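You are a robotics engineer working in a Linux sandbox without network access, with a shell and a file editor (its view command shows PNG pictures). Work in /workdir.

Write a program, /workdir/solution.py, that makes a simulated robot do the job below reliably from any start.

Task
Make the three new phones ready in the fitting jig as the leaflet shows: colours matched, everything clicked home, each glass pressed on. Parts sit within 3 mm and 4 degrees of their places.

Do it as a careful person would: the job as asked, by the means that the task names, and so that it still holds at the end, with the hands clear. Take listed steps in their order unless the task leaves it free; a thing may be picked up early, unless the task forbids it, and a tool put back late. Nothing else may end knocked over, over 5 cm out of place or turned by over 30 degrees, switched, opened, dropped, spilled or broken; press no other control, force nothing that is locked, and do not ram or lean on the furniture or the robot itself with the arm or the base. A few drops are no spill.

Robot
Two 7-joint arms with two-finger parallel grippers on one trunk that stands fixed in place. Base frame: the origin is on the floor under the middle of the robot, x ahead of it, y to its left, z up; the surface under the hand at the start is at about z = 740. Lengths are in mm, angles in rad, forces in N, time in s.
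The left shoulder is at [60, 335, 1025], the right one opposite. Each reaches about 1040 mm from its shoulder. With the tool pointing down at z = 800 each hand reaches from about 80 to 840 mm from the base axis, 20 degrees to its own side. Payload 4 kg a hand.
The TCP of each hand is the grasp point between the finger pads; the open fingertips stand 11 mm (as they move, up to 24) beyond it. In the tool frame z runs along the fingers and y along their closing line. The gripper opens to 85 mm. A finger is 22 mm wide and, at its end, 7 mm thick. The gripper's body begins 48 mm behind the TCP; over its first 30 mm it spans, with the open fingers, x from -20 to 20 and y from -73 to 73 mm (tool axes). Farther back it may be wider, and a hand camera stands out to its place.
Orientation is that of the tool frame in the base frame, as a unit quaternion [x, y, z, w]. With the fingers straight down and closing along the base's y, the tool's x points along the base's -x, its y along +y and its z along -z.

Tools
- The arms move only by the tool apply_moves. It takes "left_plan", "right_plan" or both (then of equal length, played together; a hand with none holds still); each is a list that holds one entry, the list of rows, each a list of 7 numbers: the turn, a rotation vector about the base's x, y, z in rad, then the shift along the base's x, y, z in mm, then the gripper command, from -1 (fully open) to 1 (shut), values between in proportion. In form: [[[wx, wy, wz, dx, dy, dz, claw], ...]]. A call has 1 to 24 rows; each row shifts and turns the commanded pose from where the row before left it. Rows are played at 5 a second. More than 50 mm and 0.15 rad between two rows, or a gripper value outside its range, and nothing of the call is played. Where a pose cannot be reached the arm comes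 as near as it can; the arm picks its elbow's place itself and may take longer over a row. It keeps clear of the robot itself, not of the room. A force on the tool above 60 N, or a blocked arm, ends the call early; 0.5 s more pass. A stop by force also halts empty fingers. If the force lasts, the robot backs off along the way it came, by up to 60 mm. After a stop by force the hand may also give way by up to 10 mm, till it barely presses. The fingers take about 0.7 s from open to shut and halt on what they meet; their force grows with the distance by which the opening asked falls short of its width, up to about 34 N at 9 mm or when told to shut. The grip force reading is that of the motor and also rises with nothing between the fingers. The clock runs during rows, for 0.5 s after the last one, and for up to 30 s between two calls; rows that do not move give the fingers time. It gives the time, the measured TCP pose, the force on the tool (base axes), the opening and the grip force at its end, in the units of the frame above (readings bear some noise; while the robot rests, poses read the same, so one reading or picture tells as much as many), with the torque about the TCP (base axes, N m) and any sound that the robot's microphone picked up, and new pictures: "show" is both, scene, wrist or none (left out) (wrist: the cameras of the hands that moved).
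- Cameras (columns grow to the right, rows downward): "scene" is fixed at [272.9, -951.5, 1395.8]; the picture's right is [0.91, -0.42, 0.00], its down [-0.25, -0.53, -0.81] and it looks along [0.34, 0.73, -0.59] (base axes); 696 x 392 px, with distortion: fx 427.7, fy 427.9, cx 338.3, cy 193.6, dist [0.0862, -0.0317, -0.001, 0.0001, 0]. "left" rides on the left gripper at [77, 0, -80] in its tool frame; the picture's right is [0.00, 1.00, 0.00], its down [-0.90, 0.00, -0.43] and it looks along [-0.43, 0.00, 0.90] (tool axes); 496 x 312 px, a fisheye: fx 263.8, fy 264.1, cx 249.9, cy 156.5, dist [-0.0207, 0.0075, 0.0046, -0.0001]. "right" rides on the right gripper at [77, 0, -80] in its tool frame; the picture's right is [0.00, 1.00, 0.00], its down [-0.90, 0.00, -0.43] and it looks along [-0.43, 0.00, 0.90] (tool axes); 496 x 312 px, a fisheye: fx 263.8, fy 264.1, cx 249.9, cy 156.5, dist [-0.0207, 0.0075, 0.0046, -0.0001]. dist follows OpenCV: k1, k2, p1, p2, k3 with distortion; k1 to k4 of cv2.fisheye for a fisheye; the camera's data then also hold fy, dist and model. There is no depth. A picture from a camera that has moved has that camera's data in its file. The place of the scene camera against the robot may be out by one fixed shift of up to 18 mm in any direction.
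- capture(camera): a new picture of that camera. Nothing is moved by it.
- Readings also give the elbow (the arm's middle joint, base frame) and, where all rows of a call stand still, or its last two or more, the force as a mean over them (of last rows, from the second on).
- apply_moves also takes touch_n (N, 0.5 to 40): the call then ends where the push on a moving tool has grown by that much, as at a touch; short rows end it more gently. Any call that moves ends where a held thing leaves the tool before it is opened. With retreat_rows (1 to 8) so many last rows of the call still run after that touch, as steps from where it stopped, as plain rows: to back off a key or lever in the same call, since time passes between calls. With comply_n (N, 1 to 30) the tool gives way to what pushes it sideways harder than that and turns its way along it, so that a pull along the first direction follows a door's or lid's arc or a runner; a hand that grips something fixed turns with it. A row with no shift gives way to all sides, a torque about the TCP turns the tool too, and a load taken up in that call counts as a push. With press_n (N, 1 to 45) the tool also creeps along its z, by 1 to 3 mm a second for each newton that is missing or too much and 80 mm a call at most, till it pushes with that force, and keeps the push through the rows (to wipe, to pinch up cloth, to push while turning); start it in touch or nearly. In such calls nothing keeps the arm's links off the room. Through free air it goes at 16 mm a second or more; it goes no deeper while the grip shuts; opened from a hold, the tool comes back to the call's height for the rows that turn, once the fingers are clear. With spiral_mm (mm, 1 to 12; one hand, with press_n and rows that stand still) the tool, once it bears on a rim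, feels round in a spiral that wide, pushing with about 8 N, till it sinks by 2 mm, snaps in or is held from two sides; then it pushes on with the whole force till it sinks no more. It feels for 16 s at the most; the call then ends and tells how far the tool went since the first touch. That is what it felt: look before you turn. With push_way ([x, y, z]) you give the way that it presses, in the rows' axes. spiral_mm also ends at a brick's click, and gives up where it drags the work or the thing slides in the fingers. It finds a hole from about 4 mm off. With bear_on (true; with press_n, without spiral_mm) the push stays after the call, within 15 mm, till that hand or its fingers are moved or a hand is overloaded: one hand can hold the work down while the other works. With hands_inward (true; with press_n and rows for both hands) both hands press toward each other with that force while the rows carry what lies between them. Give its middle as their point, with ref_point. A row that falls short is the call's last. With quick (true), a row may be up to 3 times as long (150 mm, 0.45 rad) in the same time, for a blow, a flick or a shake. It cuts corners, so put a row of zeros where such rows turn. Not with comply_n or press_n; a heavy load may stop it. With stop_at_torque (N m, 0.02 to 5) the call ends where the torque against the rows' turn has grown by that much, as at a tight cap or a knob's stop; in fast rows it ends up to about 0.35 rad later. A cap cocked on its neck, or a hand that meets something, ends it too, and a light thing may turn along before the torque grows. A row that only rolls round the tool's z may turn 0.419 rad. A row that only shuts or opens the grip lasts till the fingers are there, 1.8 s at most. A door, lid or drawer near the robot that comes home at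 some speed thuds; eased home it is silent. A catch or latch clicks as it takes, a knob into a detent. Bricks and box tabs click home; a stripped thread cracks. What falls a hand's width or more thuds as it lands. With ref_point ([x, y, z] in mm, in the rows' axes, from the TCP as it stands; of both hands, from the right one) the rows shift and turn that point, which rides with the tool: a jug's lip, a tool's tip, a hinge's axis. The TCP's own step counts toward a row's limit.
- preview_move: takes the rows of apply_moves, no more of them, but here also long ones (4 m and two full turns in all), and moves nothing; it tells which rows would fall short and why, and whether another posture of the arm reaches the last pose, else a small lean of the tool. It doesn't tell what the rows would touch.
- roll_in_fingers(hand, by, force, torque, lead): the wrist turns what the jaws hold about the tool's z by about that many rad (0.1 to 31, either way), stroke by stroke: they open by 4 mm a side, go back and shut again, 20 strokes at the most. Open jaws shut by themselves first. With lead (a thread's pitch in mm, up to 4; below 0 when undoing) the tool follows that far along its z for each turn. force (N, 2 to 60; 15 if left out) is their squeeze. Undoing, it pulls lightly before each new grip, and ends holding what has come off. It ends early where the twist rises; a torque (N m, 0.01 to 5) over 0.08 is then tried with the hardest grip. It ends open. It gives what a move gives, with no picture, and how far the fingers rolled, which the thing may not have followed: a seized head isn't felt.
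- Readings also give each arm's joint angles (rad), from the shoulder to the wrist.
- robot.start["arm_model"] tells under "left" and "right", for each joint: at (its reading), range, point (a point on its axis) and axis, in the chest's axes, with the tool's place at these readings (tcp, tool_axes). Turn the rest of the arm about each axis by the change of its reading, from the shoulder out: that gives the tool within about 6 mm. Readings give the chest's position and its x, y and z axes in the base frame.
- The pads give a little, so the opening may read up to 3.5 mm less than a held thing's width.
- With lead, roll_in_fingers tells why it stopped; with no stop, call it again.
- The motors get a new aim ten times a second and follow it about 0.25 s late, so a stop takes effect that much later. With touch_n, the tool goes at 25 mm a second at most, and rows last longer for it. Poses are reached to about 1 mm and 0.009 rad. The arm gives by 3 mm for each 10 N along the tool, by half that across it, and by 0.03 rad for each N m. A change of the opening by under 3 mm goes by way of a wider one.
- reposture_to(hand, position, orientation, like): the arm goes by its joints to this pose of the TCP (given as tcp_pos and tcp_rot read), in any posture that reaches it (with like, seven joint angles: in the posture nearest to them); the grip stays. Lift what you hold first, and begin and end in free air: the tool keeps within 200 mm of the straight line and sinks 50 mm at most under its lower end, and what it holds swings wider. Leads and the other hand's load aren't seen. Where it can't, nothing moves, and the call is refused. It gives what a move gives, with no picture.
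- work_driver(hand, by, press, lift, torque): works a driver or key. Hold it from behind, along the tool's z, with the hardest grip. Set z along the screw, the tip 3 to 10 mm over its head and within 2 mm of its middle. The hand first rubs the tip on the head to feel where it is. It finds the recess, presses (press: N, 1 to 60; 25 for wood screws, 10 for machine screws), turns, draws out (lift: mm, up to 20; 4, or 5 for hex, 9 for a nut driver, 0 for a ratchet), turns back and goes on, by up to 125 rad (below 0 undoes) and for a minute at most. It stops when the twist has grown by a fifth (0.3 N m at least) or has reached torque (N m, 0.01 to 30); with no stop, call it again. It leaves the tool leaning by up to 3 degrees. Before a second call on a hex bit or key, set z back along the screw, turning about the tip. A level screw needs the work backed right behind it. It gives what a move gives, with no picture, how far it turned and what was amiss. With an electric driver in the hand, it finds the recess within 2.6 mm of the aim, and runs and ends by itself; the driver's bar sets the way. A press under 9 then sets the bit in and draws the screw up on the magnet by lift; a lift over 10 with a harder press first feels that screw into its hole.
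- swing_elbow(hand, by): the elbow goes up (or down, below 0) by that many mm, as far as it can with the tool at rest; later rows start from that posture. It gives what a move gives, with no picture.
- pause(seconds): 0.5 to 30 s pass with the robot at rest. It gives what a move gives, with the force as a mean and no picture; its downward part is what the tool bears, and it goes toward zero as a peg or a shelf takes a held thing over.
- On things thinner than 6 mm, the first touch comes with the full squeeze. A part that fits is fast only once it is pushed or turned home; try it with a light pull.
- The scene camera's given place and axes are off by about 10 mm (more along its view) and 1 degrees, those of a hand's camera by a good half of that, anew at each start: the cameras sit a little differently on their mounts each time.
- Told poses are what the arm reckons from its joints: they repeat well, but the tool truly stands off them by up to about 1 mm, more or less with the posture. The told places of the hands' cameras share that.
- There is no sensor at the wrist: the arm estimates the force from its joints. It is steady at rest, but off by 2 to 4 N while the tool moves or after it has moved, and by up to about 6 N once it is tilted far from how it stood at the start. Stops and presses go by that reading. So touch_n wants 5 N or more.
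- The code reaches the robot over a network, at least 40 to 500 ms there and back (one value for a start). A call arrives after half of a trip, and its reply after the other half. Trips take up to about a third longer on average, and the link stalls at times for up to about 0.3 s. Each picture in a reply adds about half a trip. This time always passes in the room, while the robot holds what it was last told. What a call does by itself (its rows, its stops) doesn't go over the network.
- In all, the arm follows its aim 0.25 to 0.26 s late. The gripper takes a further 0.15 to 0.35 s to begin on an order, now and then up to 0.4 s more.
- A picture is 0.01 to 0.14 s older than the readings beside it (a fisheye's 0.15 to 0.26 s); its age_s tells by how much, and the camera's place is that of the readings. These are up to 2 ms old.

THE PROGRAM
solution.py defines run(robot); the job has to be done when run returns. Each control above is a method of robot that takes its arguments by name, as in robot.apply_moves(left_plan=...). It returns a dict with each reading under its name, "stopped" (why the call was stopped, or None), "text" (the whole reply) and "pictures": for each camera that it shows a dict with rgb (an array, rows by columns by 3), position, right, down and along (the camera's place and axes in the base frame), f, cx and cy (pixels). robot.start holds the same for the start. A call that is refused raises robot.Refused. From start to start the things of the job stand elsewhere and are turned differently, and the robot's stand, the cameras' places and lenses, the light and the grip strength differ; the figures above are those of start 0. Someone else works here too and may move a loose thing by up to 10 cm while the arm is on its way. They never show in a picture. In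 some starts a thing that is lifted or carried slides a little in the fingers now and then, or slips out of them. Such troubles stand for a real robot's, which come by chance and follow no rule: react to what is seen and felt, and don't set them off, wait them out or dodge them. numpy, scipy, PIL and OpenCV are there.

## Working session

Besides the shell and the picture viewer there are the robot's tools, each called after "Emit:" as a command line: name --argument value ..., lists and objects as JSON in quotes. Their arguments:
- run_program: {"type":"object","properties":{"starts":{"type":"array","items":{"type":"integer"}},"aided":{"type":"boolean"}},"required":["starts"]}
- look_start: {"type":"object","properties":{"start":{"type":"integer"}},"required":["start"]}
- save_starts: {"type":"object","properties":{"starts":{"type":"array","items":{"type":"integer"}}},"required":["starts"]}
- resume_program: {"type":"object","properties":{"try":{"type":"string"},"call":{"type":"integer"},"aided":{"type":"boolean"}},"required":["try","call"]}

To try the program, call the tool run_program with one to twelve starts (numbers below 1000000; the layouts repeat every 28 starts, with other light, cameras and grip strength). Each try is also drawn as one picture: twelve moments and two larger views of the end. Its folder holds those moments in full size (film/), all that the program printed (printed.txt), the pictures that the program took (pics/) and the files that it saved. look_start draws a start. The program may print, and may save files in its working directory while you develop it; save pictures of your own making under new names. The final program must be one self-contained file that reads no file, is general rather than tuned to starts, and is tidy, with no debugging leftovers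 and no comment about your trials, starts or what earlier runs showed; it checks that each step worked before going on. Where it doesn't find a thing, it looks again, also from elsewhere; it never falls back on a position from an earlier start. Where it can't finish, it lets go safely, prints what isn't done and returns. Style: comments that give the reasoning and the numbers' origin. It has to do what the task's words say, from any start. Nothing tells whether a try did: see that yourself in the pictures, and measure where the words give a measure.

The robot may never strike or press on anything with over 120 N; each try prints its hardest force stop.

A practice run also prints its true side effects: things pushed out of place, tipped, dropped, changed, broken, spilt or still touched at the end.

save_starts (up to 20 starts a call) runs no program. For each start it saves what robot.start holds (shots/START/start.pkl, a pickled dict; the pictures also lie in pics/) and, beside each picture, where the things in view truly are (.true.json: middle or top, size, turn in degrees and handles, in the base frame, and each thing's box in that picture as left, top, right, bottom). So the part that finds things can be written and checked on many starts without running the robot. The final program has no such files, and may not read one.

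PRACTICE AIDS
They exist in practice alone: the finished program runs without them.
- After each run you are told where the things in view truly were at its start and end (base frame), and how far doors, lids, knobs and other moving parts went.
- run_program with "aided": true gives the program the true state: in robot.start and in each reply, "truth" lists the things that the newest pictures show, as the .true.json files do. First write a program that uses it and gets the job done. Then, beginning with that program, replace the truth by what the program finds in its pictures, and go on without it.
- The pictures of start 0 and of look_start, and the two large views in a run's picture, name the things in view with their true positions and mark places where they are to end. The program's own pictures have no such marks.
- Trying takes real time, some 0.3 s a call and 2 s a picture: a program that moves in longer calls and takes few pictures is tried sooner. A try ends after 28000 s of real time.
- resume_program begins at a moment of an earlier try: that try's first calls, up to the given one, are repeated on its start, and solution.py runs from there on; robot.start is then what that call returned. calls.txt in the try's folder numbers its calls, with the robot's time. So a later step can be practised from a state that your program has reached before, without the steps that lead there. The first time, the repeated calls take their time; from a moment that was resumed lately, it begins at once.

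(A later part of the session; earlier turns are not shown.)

```bash
cd /workdir && cat x/ov.sh; for d in runs/026_*; do echo "=== $d $(grep -h END $d/log.txt)"; grep -h "Setback\|CRASH\|steady\|Not done\|All three\|thud\|pop\|stops so far" $d/log.txt | cut -c1-150 | uniq -c | head -40; done
```

```text
#!/bin/bash
# overview of a batch: setbacks per step
for d in "$@"; do echo "# $d"; grep -E "^(==|Setback|CRASH|END|Not done|All)" $d/log.txt | python3 -c "
import sys,re
out=[];step=None
for l in sys.stdin:
    l=l.strip()
    if l.startswith('=='): step=re.sub(r' pic (\d+)',r' p\1',l[3:]); step=re.sub(r't=(\d+)\.\d',r't\1',step)
    elif l.startswith('Setback') or l.startswith('CRASH'): out.append('['+str(step)+'] '+l.replace('Setback: ','').replace('the ','').replace('fell short of its goal','short').replace('stopped in row','row')[:75])
    else: out.append(l)
print('\n'.join('  '+o for o in out))"; done
=== runs/026_start100 END t 990.0 pics 139 wall 1511 cpu 95
      1 Setback: no hand can take the phone to its bay in one go.
      1 All three phones are ready.
=== runs/026_start101 END t 2650.9 pics 355 wall 4222 cpu 227
      2 Setback: the fingers missed the green strap.
      1 Setback: the green strap's button has slipped out.
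      1 Setback: the green strap's button did not click home.
      1       >> r t 1668.3 [ 410.3 -130.5  774.7] ['stops so far: 1, the hardest at 60 N', 'stopped in row 1 (right hand): the force on the tool passed its l
      1 Setback: the fingers missed the green strap's button.
      1       >> r t 1669.5 [ 410.  -130.9  773.8] ['stops so far: 1, the hardest at 60 N']
      1       >> r t 1670.8 [ 409.9 -131.3  804.5] ['stops so far: 1, the hardest at 60 N']
      1       >> r t 1672.8 [ 409.9 -131.4  804.4] ['stops so far: 1, the hardest at 60 N']
      1       >> r t 1676.1 [446.8 -74.6 816.8] ['stops so far: 1, the hardest at 60 N']
      1       >> r t 1677.9 [ 446.3 -206.3  817.5] ['stops so far: 1, the hardest at 60 N']
      1       >> r t 1679.4 [ 489.5 -139.9  816.9] ['stops so far: 1, the hardest at 60 N']
      1       >> r t 1683.3 [ 489.5 -140.   816.9] ['stops so far: 1, the hardest at 60 N']
      1       >> r t 1685.3 [448.9 -69.2 816.9] ['stops so far: 1, the hardest at 60 N']
      1       >> r t 1687.1 [ 447.8 -198.6  816.6] ['stops so far: 1, the hardest at 60 N']
      1       >> r t 1688.8 [ 492.3 -132.5  816.7] ['stops so far: 1, the hardest at 60 N']
      1       >> r t 1692.8 [ 492.2 -132.8  816.8] ['stops so far: 1, the hardest at 60 N']
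      1       >> r t 1699.8 [ 433.2 -128.7  785.1] ['stops so far: 1, the hardest at 60 N']
      1       >> r t 1701.3 [ 432.9 -127.1  780.7] ['stops so far: 1, the hardest at 60 N']
      1       >> r t 1703.9 [ 432.7 -127.1  769.5] ['stops so far: 1, the hardest at 60 N', 'TOUCH']
      1 Setback: the fingers met something over the green strap's button.
      1       >> r t 1705.2 [ 433.  -127.2  769. ] ['stops so far: 1, the hardest at 60 N']
      1       >> r t 1706.5 [ 432.6 -127.3  799. ] ['stops so far: 1, the hardest at 60 N']
      1       >> r t 1708.1 [ 432.4 -127.2  799.2] ['stops so far: 1, the hardest at 60 N']
      1       >> r t 1714.9 [447.8 -68.5 817. ] ['stops so far: 1, the hardest at 60 N']
      1       >> r t 1716.6 [ 448.8 -198.3  817.6] ['stops so far: 1, the hardest at 60 N']
      1       >> r t 1718.1 [ 491.2 -133.   816.1] ['stops so far: 1, the hardest at 60 N']
      1       >> r t 1722.0 [ 491.3 -132.8  816.3] ['stops so far: 1, the hardest at 60 N']
      1       >> r t 1728.7 [ 434.7 -128.7  784.5] ['stops so far: 1, the hardest at 60 N']
      1       >> r t 1730.2 [ 434.6 -130.   780.6] ['stops so far: 1, the hardest at 60 N']
      1       >> r t 1732.7 [ 434.2 -128.4  768.9] ['stops so far: 1, the hardest at 60 N', 'TOUCH']
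      1 Setback: the fingers met something over the green strap's button.
      1       >> r t 1733.8 [ 434.1 -128.4  768.8] ['stops so far: 1, the hardest at 60 N']
      1       >> r t 1735.0 [ 434.1 -128.7  798.3] ['stops so far: 1, the hardest at 60 N']
      1       >> r t 1736.5 [ 433.9 -129.   798.3] ['stops so far: 1, the hardest at 60 N']
      1       >> r t 1743.0 [450.5 -69.9 817.3] ['stops so far: 1, the hardest at 60 N']
      1       >> r t 1744.7 [ 450.4 -201.4  817. ] ['stops so far: 1, the hardest at 60 N']
      1       >> r t 1746.2 [ 494.1 -135.8  816.5] ['stops so far: 1, the hardest at 60 N']
      1       >> r t 1749.4 [ 493.9 -136.   816.7] ['stops so far: 1, the hardest at 60 N']
      1       >> r t 1751.5 [452.1 -73.1 817.8] ['stops so far: 1, the hardest at 60 N']
      1       >> r t 1753.2 [ 451.2 -203.5  816.4] ['stops so far: 1, the hardest at 60 N']
=== runs/026_start102 
=== runs/026_start103 END t 1007.8 pics 147 wall 1598 cpu 93
      1    steady left [849.  -71.8 781.4] F [-14.4, 4.6, 16.9]
      1 Setback: the fingers missed the green strap.
      1 Setback: the green strap cannot be gripped where it lies.
      1 All three phones are ready.
=== runs/026_start84 
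=== runs/026_start85 END t 1062.6 pics 135 wall 1598 cpu 88
      1    steady left [849.9  25.1 782.3] F [-13.9, 3.3, 17.6]
      1 Setback: the right hand fell short of its goal (stopped in row 7 (right hand): the held thing left the tool; the commanded pose is now the measured on
      1 All three phones are ready.
=== runs/026_start86 END t 1037.6 pics 134 wall 1526 cpu 84
      1 Setback: the blue case has slipped out.
      1 Setback: the right hand fell short of its goal (stopped in row 7 (right hand): the held thing left the tool; the commanded pose is now the measured on
      1 All three phones are ready.
=== runs/026_start90 
=== runs/026_start91 END t 890.7 pics 129 wall 1339 cpu 84
      1 All three phones are ready.
=== runs/026_start93 END t 1016.4 pics 132 wall 1435 cpu 85
      1 Setback: the pink case has moved.
      1 All three phones are ready.
=== runs/026_start94 END t 954.8 pics 139 wall 1450 cpu 93
      1 Setback: no hand can take the phone to its bay in one go.
      1 Setback: the glass does not lie inside its bumper.
      1 All three phones are ready.
=== runs/026_start99 END t 939.1 pics 129 wall 1444 cpu 81
      1    steady left [800.6  45.9 788.4] F [-13.7, 2.0, 16.9]
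      1 All three phones are ready.
```

```bash
cd /workdir; ls; wc -l src/*.py; ls runs | tail -30
```

```text
build.py
calib0.py
geo.py
lib0.py
lib1.py
mont.py
pics
pr.sh
rot.py
runs
shots
solution.py
src
start0
t1.py
t10.py
t11.py
t12.py
t13.py
t14.py
t15.py
t16.py
t17.py
t18.py
t19.py
t2.py
t20.py
t21.py
t22.py
t23.py
t3.py
t4.py
t5.py
t6.py
t7.py
t8.py
t9.py
t_col.py
t_mask.py
tt.py
v
x
   131 src/a_base.py
   286 src/b_hand.py
   256 src/c_view.py
   124 src/d_jig.py
   303 src/e_parts.py
   181 src/f_buttons.py
   245 src/g_room.py
   268 src/h_flat.py
   426 src/i_straps.py
   115 src/j_job.py
  2335 total
019_start35
020_start35
021_start57
021_start59
021_start60
021_start61
021_start62
021_start64
021_start66
021_start68
021_start72
021_start73
021_start74
021_start75
022_start75
023_start73
024_start73
025_start73
026_start100
026_start101
026_start102
026_start103
026_start84
026_start85
026_start86
026_start90
026_start91
026_start93
026_start94
026_start99
```

```bash
cd /workdir; cat src/a_base.py src/b_hand.py src/c_view.py
```

```text
"""Make three phones ready in the fitting jig, in the order of the leaflet.

The leaflet's steps: cases into the bays of their colour (eyelet away from the
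robot), phones into the cases, bumpers onto the phones, glasses into the bumpers,
and each strap's button into the eyelet of the case of its colour.

Everything is found with the hand cameras, whose mounts are first calibrated on
the jig. Each part is looked at right before it is gripped, again in the fingers
before it is set down, and once more after it has been let go.

Lengths are in mm, angles in rad, forces in N. Sizes of things were measured in
close pictures and by touch; those of the robot come from its description.
"""
import re
from dataclasses import dataclass, replace
from functools import cache, cached_property
from itertools import permutations, product

import cv2
import numpy as np
from scipy.spatial.transform import Rotation

TABLE = 740.0
X, Y, Z = np.eye(3)


class Setback(Exception):
    """A step did not work out; the caller looks again and tries anew."""


# ---------------------------------------------------------------- geometry

def unit(v):
    return v / np.maximum(np.linalg.norm(v, axis=-1, keepdims=True), 1e-9)


def turn(vector):
    return Rotation.from_rotvec(vector).as_matrix()


def wrap(angle):
    return (angle + np.pi) % (2 * np.pi) - np.pi


def ramp(value, zero, one):
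    return np.clip((value - zero) / (one - zero), 0, 1).astype(np.float32)


def heading(angle):
    return np.array([np.cos(angle), np.sin(angle), 0.0])


def swing(a, b):
    """The shortest rotation vector that takes direction a to direction b."""
    axis = np.cross(a, b)
    return unit(axis) * np.arctan2(np.linalg.norm(axis), a @ b)


def angle_between(a, b):
    return float(np.linalg.norm(swing(a, b)))


def flat_distance(a, b):
    return np.linalg.norm((np.asarray(a) - b)[..., :2], axis=-1)


@dataclass
class Pose:
    """A frame: its origin p and its axes, the columns of R. Both may be arrays of many."""
    p: np.ndarray
    R: np.ndarray

    @staticmethod
    def level(x, y, z, yaw=0.0):
        return Pose(np.array([x, y, z], float), turn(Z * yaw))

    def __matmul__(self, other):
        return Pose((self.R @ other.p[..., None])[..., 0] + self.p, self.R @ other.R)

    def __getitem__(self, index):
        return Pose(self.p[index], self.R[index])

    def place(self, points):
        return np.asarray(points, float) @ self.R.T + self.p

    def local(self, points):
        return (np.asarray(points, float) - self.p) @ self.R

    def inverse(self):
        return Pose(-self.p @ self.R, self.R.T)

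    def shifted(self, by):
        return Pose(self.p + by, self.R)

    def raised(self, by):
        return self.shifted(Z * by)

    def varied(self, six):
        """Shifted (mm) and turned (mrad) along its own axes."""
        return self @ Pose(np.asarray(six[:3], float), turn(np.asarray(six[3:6]) / 1000))

    def reversed(self):
        return Pose(self.p, self.R @ turn(Z * np.pi))

    @property
    def yaw(self):
        return float(np.arctan2(self.R[1, 0], self.R[0, 0]))

    @property
    def tilt(self):
        return angle_between(Z, self.R[:, 2])


def rounded_outline(length, width, radius, step):
    """Points about `step` apart round a rounded rectangle, and their outward normals."""
    a, b = length / 2 - radius, width / 2 - radius
    points, normals = [], []
    for k, corner in enumerate([(a, b), (-a, b), (-a, -b), (a, -b)]):
        corner = np.array([*corner, 0.0])
        count = max(1, round(radius * np.pi / 2 / step))
        for t in (np.arange(count) + 0.5) / count:
            normals.append(heading((k + t) * np.pi / 2))
            points.append(corner + radius * normals[-1])
        side = 2 * (b if k % 2 else a)
        count = round(side / step)
        for t in (np.arange(count) + 0.5) / max(count, 1):
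            normals.append(heading((k + 1) * np.pi / 2))
            points.append(corner + radius * normals[-1] + t * side * heading((k + 2) * np.pi / 2))
    return np.array(points), np.array(normals)


# ---------------------------------------------------------------- the hands

DOWN = np.diag([-1.0, 1.0, -1.0])      # fingers down, closing along y, camera toward the robot
CAMERA_IN_TOOL = np.array([77.0, 0.0, -80.0])
OPEN = 85.0
REST = np.zeros(6)                     # a row that stands still
FINGER_HALF = 11.0
# Link lengths, from the joint axes in the arm's model. Stretched, the first two make 735;
# the arm stops a little before that, and its force estimate needs a bent elbow.
UPPER_ARM, FOREARM, WRIST_TO_TCP = 421.0, 314.5, 309.5
WRIST_SPAN = (300.0, 712.0)
WRIST_BEND = 1.95                      # the sixth joint ends at 2.04
LEAFLET_HALF, LEAFLET_LEAN = 210.0, 0.54    # half its width; how far it leans back per mm up
WRIST_ROLL = 3.35                      # the last joint ends at 3.05; the elbow's swing adds to it


def tip_reach(opening):
    """How far the fingertips stand beyond the TCP; they swing out as they shut."""
    return float(np.interp(opening, [0, 14, 28, 40, 50, 62, 75, 85],
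                           [23.9, 24.2, 23.6, 22.4, 20.8, 18.2, 14.6, 11.0]))


@cache
def hand_hull(opening):
    """Points round the fingers, the gripper's body, the wrist and the camera, in the tool frame."""
    inner, tip = opening / 2, tip_reach(opening)
    corners = [(x, y, z) for x in np.linspace(-FINGER_HALF, FINGER_HALF, 7)
               for y, z in ((inner, tip), (inner + 3.5, tip), (inner + 7, tip), (inner + 14, tip - 12))]
    corners += [(x * end, y, z) for end in (1, -1)
                for x, y, z in ((18, inner + 32, tip - 45), (20, 73, -48), (40, 73, -80), (48, 48, -130), (50, 50, -220))]
    corners += [(98, 25, -65), (65, 25, -60)]
    return np.array([(x, y * side, z) for x, y, z in corners for side in (1, -1)], float)


@cache
def hand_sweep(opening, width):
    """The same for all the room that the fingers take up as they shut."""
    return np.concatenate([hand_hull(opening), hand_hull(width)])


def tool_axes(yaw, lean=(0.0, 0.0, 0.0)):
    return turn(lean) @ turn(Z * yaw) @ DOWN


def yaw_and_lean(axes):
    """The inverse of tool_axes."""
    lean = swing(-Z, axes[:, 2])
    upright = turn(-lean) @ axes @ DOWN
    return float(np.arctan2(upright[1, 0], upright[0, 0])), lean


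class Ear:
    """Notes the joints that are made: a part snaps as it goes home, and pops if it comes off."""

    def __init__(self):
        self.sounds = []

    def note(self, reply):
        heard = "".join(line for line in reply["text"].splitlines() if line.startswith("heard"))
        self.sounds += re.findall("snap|pop", heard)
        return reply

    @property
    def joints(self):
        return self.sounds.count("snap") - self.sounds.count("pop")


class Hand:
    """One arm. It keeps the commanded pose, since every row counts on from that."""

    def __init__(self, robot, side, ear):
        self.robot, self.side, self.ear = robot, side, ear
        self.sign = 1 if side == "left" else -1
        self.shoulder = np.array([60.0, 335.0 * self.sign, 1025.0])
        self.reading = robot.start
        self.mount = np.zeros(6)       # the camera's offset from its told place, mm and mrad
        self.white = None              # the table's colour as this camera shows it
        self.leaflet = None            # the middle of the leaflet's foot, once that is known
        self.jig = None                # the jig as this arm reckons it; its own errors cancel
        self.opening = OPEN
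        self.load = None               # what the fingers hold
        self.resync()

    # -- readings

    @property
    def pose(self):
        return Pose(np.array(self.reading[f"{self.side}_tcp_pos"], float),
                    Rotation.from_quat(self.reading[f"{self.side}_tcp_rot"]).as_matrix())

    @property
    def width(self):
        return float(self.reading[f"{self.side}_gripper_width"])

    def resync(self):
        """Take the measured pose for the commanded one; true in free air only."""
        self.aim = self.pose
        last_joint = self.reading[f"{self.side}_joint angles"][6]
        rough = self.bearing(self.aim.p) + self.sign * (np.pi - last_joint)
        self.yaw = rough + wrap(yaw_and_lean(self.aim.R)[0] - rough)    # whole turns included

    def look(self):
        return View(self.ear.note(self.robot.capture(camera=self.side))["pictures"][self.side], self)

    # -- what the arm can reach

    def bearing(self, point):
        return float(np.arctan2(*(point - self.shoulder)[1::-1]))

    def wrist(self, pose):
        """Shoulder-to-wrist distance, wrist bend and wrist roll with the elbow up."""
        axis = pose.R[..., 2]
        span = pose.p - WRIST_TO_TCP * axis - self.shoulder
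        length = np.linalg.norm(span, axis=-1, keepdims=True)
        along = (UPPER_ARM ** 2 - FOREARM ** 2 + length ** 2) / (2 * length)
        up = unit(Z - span * span[..., 2:] / length ** 2)
        forearm = unit(span - span / length * along - up * np.sqrt(np.maximum(UPPER_ARM ** 2 - along ** 2, 0)))
        hinge = (np.cross(forearm, axis)[..., None, :] @ pose.R)[..., 0, :]
        bend = np.arccos(np.clip((forearm * axis).sum(-1), -1, 1))
        return length[..., 0], bend, np.arctan2(-self.sign * hinge[..., 0], -hinge[..., 1])

    def strain(self, pose):
        """A cost that grows toward the arm's limits, and is endless out of its reach."""
        length, bend, roll = self.wrist(pose)
        # Near zero bend the wrist's joints line up and would have to spin round.
        fine = (WRIST_SPAN[0] < length) & (length < WRIST_SPAN[1]) & (0.3 < bend) & (bend < WRIST_BEND)
        cost = ramp(length, 690, 712) ** 2 + ramp(bend, 0.55, 0.3) ** 2 + 0.7 * ramp(abs(roll), 2.9, np.pi)
        return np.where(fine, 0.7 * cost, np.inf)

    def leaflet_gap(self, pose, opening):
        """The room left between the hand and the leaflet."""
        if self.leaflet is None:
            return np.inf
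        x, y, z = self.leaflet.local(pose.place(hand_hull(opening))).T
        return np.maximum((LEAFLET_LEAN * z - x) / np.hypot(1, LEAFLET_LEAN), abs(y) - LEAFLET_HALF).min()

    def drawn_in(self, pose):
        """The pose, moved toward the shoulder till it is in reach and off the leaflet."""
        inward = -heading(self.bearing(pose.p))
        while ((self.wrist(pose)[0] > WRIST_SPAN[1] - 1 or self.leaflet_gap(pose, self.opening) < 10)
               and flat_distance(pose.p, self.shoulder) > 300):
            pose = pose.shifted(3 * inward)
        return pose

    def leaning_out(self, pose):
        """The pose, leaning about the TCP as far as it takes to reach it."""
        about = np.cross(heading(self.bearing(pose.p)), Z)
        for _ in range(10):
            if self.wrist(pose)[0] > WRIST_SPAN[1] - 1:
                pose = Pose(pose.p, turn(0.03 * about) @ pose.R)
        return self.drawn_in(pose)

    def wound_yaw(self, pose):
        """The pose's yaw, with as many whole turns as keep the last joint in its range."""
        yaw = yaw_and_lean(pose.R)[0]
        middle = self.bearing(pose.p) + self.sign * np.pi
        middle += wrap(yaw + self.sign * self.wrist(pose)[2] - middle)
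        return yaw if abs(yaw - middle) < WRIST_ROLL else middle + wrap(yaw - middle)

    def easy_yaw(self, point):
        """The yaw nearest to zero that leaves the last joint short of its end."""
        return self.sign * max(0.0, self.sign * self.bearing(point) + 0.15)

    # -- moves

    def play(self, rows, **options):
        """Play rows of (turn, shift) with the present opening, 24 to a call."""
        claw = 1 - 2 * self.opening / OPEN
        for first in range(0, len(rows), 24):
            plan = [[*map(float, row), claw] for row in rows[first:first + 24]]
            self.reading = self.ear.note(self.robot.apply_moves(**{f"{self.side}_plan": [plan]}, **options))
            if self.reading["stopped"]:
                break
        return self.reading["stopped"]

    def way_to(self, goal, step, yaw=None):
        """Poses from the commanded one to goal, and the last one's yaw; yaw and lean change evenly."""
        near = self.yaw if yaw is None else yaw
        yaw = near + wrap(yaw_and_lean(goal.R)[0] - near)
        lean_from, lean_to = yaw_and_lean(self.aim.R)[1], yaw_and_lean(goal.R)[1]
        turning = np.hypot(yaw - self.yaw, np.linalg.norm(lean_to - lean_from))
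        count = int(np.ceil(max(np.linalg.norm(goal.p - self.aim.p) / step, turning / 0.125, 1)))
        return [Pose(self.aim.p + t * (goal.p - self.aim.p),
                     tool_axes(self.yaw + t * (yaw - self.yaw), lean_from + t * (lean_to - lean_from)))
                for t in np.arange(1, count + 1) / count], yaw

    def rows_to(self, goal, step, yaw=None):
        poses, self.yaw = self.way_to(goal, step, yaw)
        rows = [[*Rotation.from_matrix(after.R @ before.R.T).as_rotvec(), *(after.p - before.p)]
                for before, after in zip([self.aim] + poses, poses)]
        self.aim = goal
        return rows

    def glide(self, rows):
        """Play rows through free air, and check that the hand got there."""
        stopped = self.play(rows)
        miss = self.aim.inverse() @ self.pose
        self.resync()
        if stopped or np.linalg.norm(miss.p) > 5 or Rotation.from_matrix(miss.R).magnitude() > 0.04:
            raise Setback(f"the {self.side} hand fell short of its goal ({stopped})")

    def move(self, goal, step=45.0):
        """A short straight move."""
        self.glide(self.rows_to(goal, step) + [REST])

    def home_in(self, goal):
        """The same, and then once more to take up the 1 mm or so that the arm lags by."""
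        self.move(goal, 20.0)
        self.move(goal)

    def travel(self, goal, height):
        """Up to `height` if the hand is lower, across while it turns, and down to the goal.

        The arm follows 0.25 s late, so it rests for a row at each corner.
        """
        rows, yaw = [], self.wound_yaw(goal)
        if self.aim.p[2] < height - 5:
            rows += self.rows_to(self.drawn_in(self.aim.raised(height - self.aim.p[2])), 30) + [REST]
        above = self.drawn_in(goal.raised(height - goal.p[2])) if goal.p[2] < height - 5 else goal
        if min(self.leaflet_gap(pose, self.opening) for pose in self.way_to(above, 20, yaw)[0]) < 5:
            # Turning, the camera sweeps a circle of 100 mm; that is done well before the leaflet.
            for pose, its_yaw in ((self.aim, None), (above, yaw)):
                rows += self.rows_to(pose.shifted(X * min(self.leaflet.p[0] - 120 - pose.p[0], 0)), 45, its_yaw) + [REST]
        rows += self.rows_to(above, 45, yaw) + [REST]
        if above is not goal:
            rows += self.rows_to(goal, 30) + [REST]
        self.glide(rows)

    def set_opening(self, opening):
        self.opening = opening
        self.play([REST])
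        return self.width

    def descend(self, goal, touch=6.0, step=1.5):
        """Creep to goal till something is touched. Gives how much of the way was left."""
< truncated lines 367-369 >
....shifted(way * ((self.pose.p - goal.p) @ way))
        return float((goal.p - self.pose.p) @ way)

    def press(self, force, rows=5, **options):
        """Push down, then take the push off, lest the fingers jump as they open. Lift next.

        Pressing straight down, the arm also pushes outward with a third of the force, so it is
        aimed inward by as much. It gives by 0.6 mm a newton.
        """
        way = unit(-Z - heading(self.bearing(self.pose.p)) / 3)
        self.play([REST] * rows, press_n=force, push_way=way.tolist(), **options)
        push = self.reading[f"{self.side}_wrist_force"][2]
        if push > 6:
            self.play([[0, 0, 0, *(-0.6 * (push - 3) * way / 3)]] * 3 + [REST])

    def lift(self, by):
        """Straight up from wherever a press or a stop has left the hand."""
        count = int(np.ceil(by / 15))
        rows = [[0, 0, 0, 0, 0, by / count]] * count + [REST]
        stopped = self.play(rows)
        if stopped and self.load is None:      # what both fingertips have pushed on counts as held
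            stopped = self.play(rows)
        self.resync()
        if stopped:
            raise Setback(f"the {self.side} hand was stopped as it rose ({stopped})")

    def park(self):
        """Out to its own side, clear of the other arm's work."""
        spot = np.array([360.0, 520.0 * self.sign, 1000.0])
        if np.linalg.norm(self.aim.p - spot) > 10:
            self.travel(Pose(spot, tool_axes(self.easy_yaw(spot))), 900.0)

    def view_pose(self, target, height, back=0.3, aside=0.0, yaw=None):
        """A pose with the camera `height` over target, and back * height short of it.

        With the fingers straight down the camera looks 0.44 rad ahead, and what lies
        between -0.15 and 0.6 rad is clear of the fingers. For far things the tool leans.
        """
        yaw = self.easy_yaw(target) if yaw is None else yaw
        outward = heading(self.bearing(target))
        for lean in (0.0, 0.08, 0.16, 0.24):
            camera = target + height * (Z - back * heading(yaw) + aside * heading(yaw + np.pi / 2) - lean * outward)
            axes = tool_axes(yaw, lean * np.cross(outward, Z))
            pose = Pose(camera - axes @ CAMERA_IN_TOOL, axes)
            if self.strain(pose) < np.inf:
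                break
        return self.drawn_in(pose)


# ---------------------------------------------------------------- pictures

# Hue as a direction in the plane of log(red/green) and log(blue/green), with the table's
# colour at the origin: (middle, half the range), read off histograms of the pictures.
HUES = {"pink": (0.55, 0.45), "blue": (2.35, 0.40), "teal": (3.22, 0.26),
        "green": (3.85, 0.36), "orange": (5.7, 0.62)}
COLOURS = ("pink", "blue", "green")


def sample(image, uv):
    """Bilinear values of an image at pixel positions of any shape."""
    flat = uv.reshape(-1, 2).astype(np.float32)
    padded = np.concatenate([flat, np.zeros((-len(flat) % 512, 2), np.float32)]).reshape(-1, 512, 2)
    values = cv2.remap(image, padded, None, cv2.INTER_LINEAR, borderMode=cv2.BORDER_CONSTANT)
    return values.reshape(-1, *image.shape[2:])[:len(flat)].reshape(uv.shape[:-1] + image.shape[2:])


class View:
    """A hand camera's picture, with the pose and the opening of the hand that took it."""

    def __init__(self, picture, hand):
        self.picture, self.hand = picture, hand
        self.tool, self.opening = hand.pose, hand.width
        u, _, v = np.linalg.svd(np.array([picture[k] for k in ("right", "down", "along")], float).T)
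        self.told = Pose(np.array(picture["position"], float), u @ v)
        self.features, self.cameras = {}, {}

    @property
    def camera(self):
        key = self.hand.mount.tobytes()
        if key not in self.cameras:
            self.cameras = {key: self.told.varied(self.hand.mount)}
        return self.cameras[key]

    def project(self, points, camera=None):
        """Pixels of points, by the fisheye model of OpenCV."""
        q = (camera or self.camera).local(points)
        off_axis = np.hypot(q[..., 0], q[..., 1]) + 1e-9
        theta = np.minimum(np.arctan2(off_axis, q[..., 2]), 1.5)
        lens = self.picture
        scale = theta * np.polyval([*lens["dist"][3::-1], 1.0], theta ** 2) / off_axis
        return q[..., :2] * scale[..., None] * [lens["f"], lens["fy"]] + [lens["cx"], lens["cy"]]

    @cached_property
    def clear(self):
        """1 where the picture shows the room, 0 on its border and on the hand's own fingers."""
        mask = np.zeros(self.picture["rgb"].shape[:2], np.float32)
        mask[3:-3, 3:-3] = 1
        inner, tip = self.opening / 2, tip_reach(self.opening)
        finger = [(12, inner - 1, tip + 1), (12, inner + 9, tip + 1), (12, inner + 17, tip - 10),
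                  (14, inner + 20, tip - 40), (12, inner - 1, tip - 40)]
        links = [(18, max(inner - 6, 0), tip - 40), (18, inner + 28, tip - 39), (18, inner + 40, tip - 60),
                 (18, 66, -70), (18, max(inner - 30, 0), -70)]
        for solid, side in product((finger, links), (1, -1)):
            corners = [(x * end, y * side, z) for x, y, z in solid for end in (1, -1)]
            hull = cv2.convexHull(self.project(self.tool.place(corners)).round().astype(np.int32))
            cv2.fillConvexPoly(mask, hull, 0.0)
        return mask

    @cached_property
    def rgb(self):
        """The picture with the table's colour as (1, 1, 1); the 4 tames the grain in the dark."""
        smooth = cv2.GaussianBlur(self.picture["rgb"].astype(np.float32), (0, 0), 0.6)
        return ((smooth + 4) / (self.hand.white + 4)).astype(np.float32)

    @cached_property
    def chroma(self):
        """Saturation and hue. Shade scales all three channels alike and so changes neither."""
        log = np.log(self.rgb)
        red, blue = log[..., 0] - log[..., 1], log[..., 2] - log[..., 1]
        return np.hypot(red, blue), np.arctan2(blue, red)

    def feature(self, name):
        """An image that is high on things of that colour or of any, on the jig's grey pads, or on
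        edges; "light" and "dark" are log brightness."""
        if name not in self.features:
            saturation, hue = self.chroma
            if name in HUES:
                middle, half = HUES[name]
                image = (ramp(saturation, 0.14, 0.34) * ramp(abs(wrap(hue - middle)), half + 0.1, half - 0.1)
                         * ramp(self.rgb.max(2), 0.15, 0.25))
            elif name == "saturation":
                image = saturation
            elif name == "pad":
                image = 1 - ramp(saturation, 0.2, 0.8)
            elif name == "edges":
                log = cv2.GaussianBlur(np.log(self.rgb), (0, 0), 0.8)
                slope = np.linalg.norm(np.dstack([cv2.Sobel(log, -1, *order) / 8 for order in ((1, 0), (0, 1))]), axis=2)
                image = np.tanh(slope / (4 * np.median(slope[self.clear > 0]) + 0.01))
            else:
                image = np.log(self.rgb.mean(2)) * {"light": 1, "dark": -1}[name]
            self.features[name] = image
        return self.features[name]

    def chart(self, name, points):
        """A feature at points in the room, and whether the camera has a fair view of them."""
        uv, eye = self.project(points), self.camera.p
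        steep = flat_distance(points, eye) < 1.6 * (eye[2] - points[..., 2])
        return sample(self.feature(name), uv), steep & (sample(self.clear, uv) > 0.99)

    def table_colour(self):
        """The commonest colour of the picture: a median, drawn to the pixels of like hue."""
        pixels = self.picture["rgb"][self.clear > 0] + 4.0
        white = np.median(pixels, axis=0)
        for limit in (0.3, 0.15, 0.08):
            white = np.median(pixels[np.ptp(np.log(pixels / white), axis=1) < limit], axis=0)
        return white - 4


class Survey:
    """Several pictures as one: each point is taken from the nearest camera that sees it."""

    def __init__(self, views):
        self.views = views

    def chart(self, name, points):
        values, seen = map(np.array, zip(*(view.chart(name, points) for view in self.views)))
        distances = np.array([np.linalg.norm(points - view.camera.p, axis=-1) for view in self.views])
        nearest = np.where(seen, distances, np.inf).argmin(0)
        return np.take_along_axis(values, nearest[None], 0)[0], seen.any(0)

    def view_of(self, point):
        """The picture that shows most of what lies round a point, and the nearest of those."""
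        area = level_grid(point, 70, 70, 14.0)
        return max(self.views, key=lambda view: view.chart("light", area)[1].mean()
                   - np.linalg.norm(view.camera.p - point) / 500)


def level_grid(centre, half_x, half_y, step):
    """Points of a level plane through centre, rows along x and columns along y."""
    xs, ys = np.arange(-half_x, half_x + 1e-6, step), np.arange(-half_y, half_y + 1e-6, step)
    return np.stack(np.broadcast_arrays(xs[:, None], ys[None, :], 0.0), axis=-1) + centre


# ---------------------------------------------------------------- fitting edges

@dataclass
class Edge:
    """Points along an edge of a thing, in its own frame; the normals point outward.

    The feature is high on the inner side, or, with `line`, only on the edge itself.
    """
    feature: str
    points: np.ndarray
    normals: np.ndarray
    tangents: np.ndarray = None        # level edges need none
    line: bool = False
    least: float = 0.25                # the smallest step of the feature that counts

    def __post_init__(self):
        if self.tangents is None:
            self.tangents = np.cross(Z, self.normals)

    def only(self, keep):
        return replace(self, points=self.points[keep], normals=self.normals[keep], tangents=self.tangents[keep])


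def wall_edge(feature, points, normals, foot, rim, eye, **more):
    """An upright wall's silhouette: at its foot where the eye sees the wall, else at its rim."""
    hidden = ((eye - points) * normals).sum(1) < 0
    return Edge(feature, points + np.where(hidden, rim, foot)[:, None] * Z, normals, **more)


def box_edge(feature, low, high, eye, step):
    """A box's silhouette: the edges between a face that the eye sees and one that it doesn't."""
    ends, axes, found = np.array([low, high], float), np.eye(3), []
    for k, p, q in product(range(3), (0, 1), (0, 1)):
        i, j = (k + 1) % 3, (k + 2) % 3
        faces = (2 * p - 1) * axes[i], (2 * q - 1) * axes[j]
        corner = ends[p, i] * axes[i] + ends[q, j] * axes[j]
        if ((eye - corner) @ faces[0] > 0) != ((eye - corner) @ faces[1] > 0):
            found += [(corner + t * axes[k], unit(faces[0] + faces[1]), axes[k])
                      for t in np.arange(ends[0, k] + step, ends[1, k] - step / 2, step)]
    return Edge(feature, *np.array(found).transpose(1, 0, 2))


@dataclass
class Matches:
    """Points of an edge, and where a picture shows it across each of them."""
    view: View
    points: np.ndarray
    target: np.ndarray
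    across: np.ndarray
    found: np.ndarray
    visible: np.ndarray

    def misses(self, pose, camera=None):
        return ((self.view.project(pose.place(self.points), camera) - self.target) * self.across).sum(1)


def match_edge(view, edge, pose, radius):
    """Search the picture across an edge, `radius` pixels each way from where it is expected."""
    uv, ahead, outside = view.project(pose.place([edge.points, edge.points + 0.5 * edge.tangents,
                                                  edge.points + 0.5 * edge.normals]))
    along = unit(ahead - uv)
    across = along[:, ::-1] * [-1, 1]
    across *= np.sign(((outside - uv) * across).sum(1))[:, None]
    steps = np.arange(-radius - 3, radius + 3.1, 0.5)
    spots = (uv[:, None, None] + steps[:, None, None] * across[:, None, None]
             + np.array([-1.0, 0.0, 1.0])[:, None] * along[:, None, None])
    profile = sample(view.feature(edge.feature), spots).mean(2)
    clear = cv2.erode(sample(view.clear, spots[:, :, 1]), np.ones((1, 9))) > 0.99
    if edge.line:
        # Of two clear lines the nearer one wins, not the brighter one.
        rise = profile - np.maximum(np.roll(profile, 4, 1), np.roll(profile, -4, 1))
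        strength = np.minimum(rise, 2.5 * edge.least) + 0.2 * edge.least * np.tanh(5 * rise)
    else:
        rise = np.roll(profile, 3, 1) - np.roll(profile, -3, 1)
        strength = np.minimum(rise, 4 * edge.least) + 0.1 * rise
    score = strength * clear * (abs(steps) <= radius) * (1 - 0.4 * (steps / radius) ** 2)
    rows, best = np.arange(len(uv)), score.argmax(1).clip(6, len(steps) - 7)
    # The features are not linear in the light, so the edge's exact place is taken from the
    # colours themselves: the middle of their change from the inner side to the outer one.
    colours = sample(view.rgb, spots).mean(2)[rows[:, None], best[:, None] + np.arange(-5, 6)]
    if edge.line:
        grey = colours.mean(2)[:, 1:-1]
        weight = np.maximum(grey - np.maximum(grey[:, :1], grey[:, -1:]), 0)
    else:
        change = (colours[:, 2:] - colours[:, :-2]) * unit(colours[:, 8] - colours[:, 2])[:, None]
        weight = np.maximum(change.sum(2), 0) ** 2
    offset = steps[best] + (weight @ np.arange(-2, 2.1, 0.5)) / (weight.sum(1) + 1e-9)
    return Matches(view, edge.points, uv + offset[:, None] * across, across,
                   score[rows, best] > edge.least, clear[:, len(steps) // 2])


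def robust_step(misses, spread, start, tolerance):
    """Parameters that make misses(parameters) small, drawn toward zero by their spread."""
    value, spread = np.array(start, float), np.asarray(spread, float)
    for _ in range(4):
        now = misses(value)
        slopes = np.stack([(misses(value + 0.1 * axis) - now) / 0.1 for axis in np.eye(len(value))], 1)
        weights = 1 / (1 + (now / tolerance) ** 2) ** 2
        normal = slopes.T @ (slopes * weights[:, None]) + np.diag(spread ** -2)
        value -= np.linalg.solve(normal, slopes.T @ (weights * now) + value * spread ** -2)
    return value


def fit_edges(thing, guess, views, spread, radii=(10, 6, 3, 2)):
    """The pose near guess at which a thing's edges lie on those in the pictures, and the share
    of their visible points that do. `spread` tells how far it may be off on each of its axes."""
    change = np.zeros(6)
    for radius in radii:
        now = guess.varied(change)
        matches = [match_edge(view, edge, now, radius) for view in views
                   for edge in thing.edges(now.local(view.camera.p)) if len(edge.points)]

        def misses(six):
            pose = guess.varied(six)
            return np.concatenate([m.misses(pose)[m.found] for m in matches])

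        change = robust_step(misses, spread, change, 0.5 * radius)
    visible = sum(m.visible.sum() for m in matches)
    total = sum(len(m.points) for m in matches)
    return guess.varied(change), (abs(misses(change)) < 1.0).sum() / max(visible, 0.5 * total)
```

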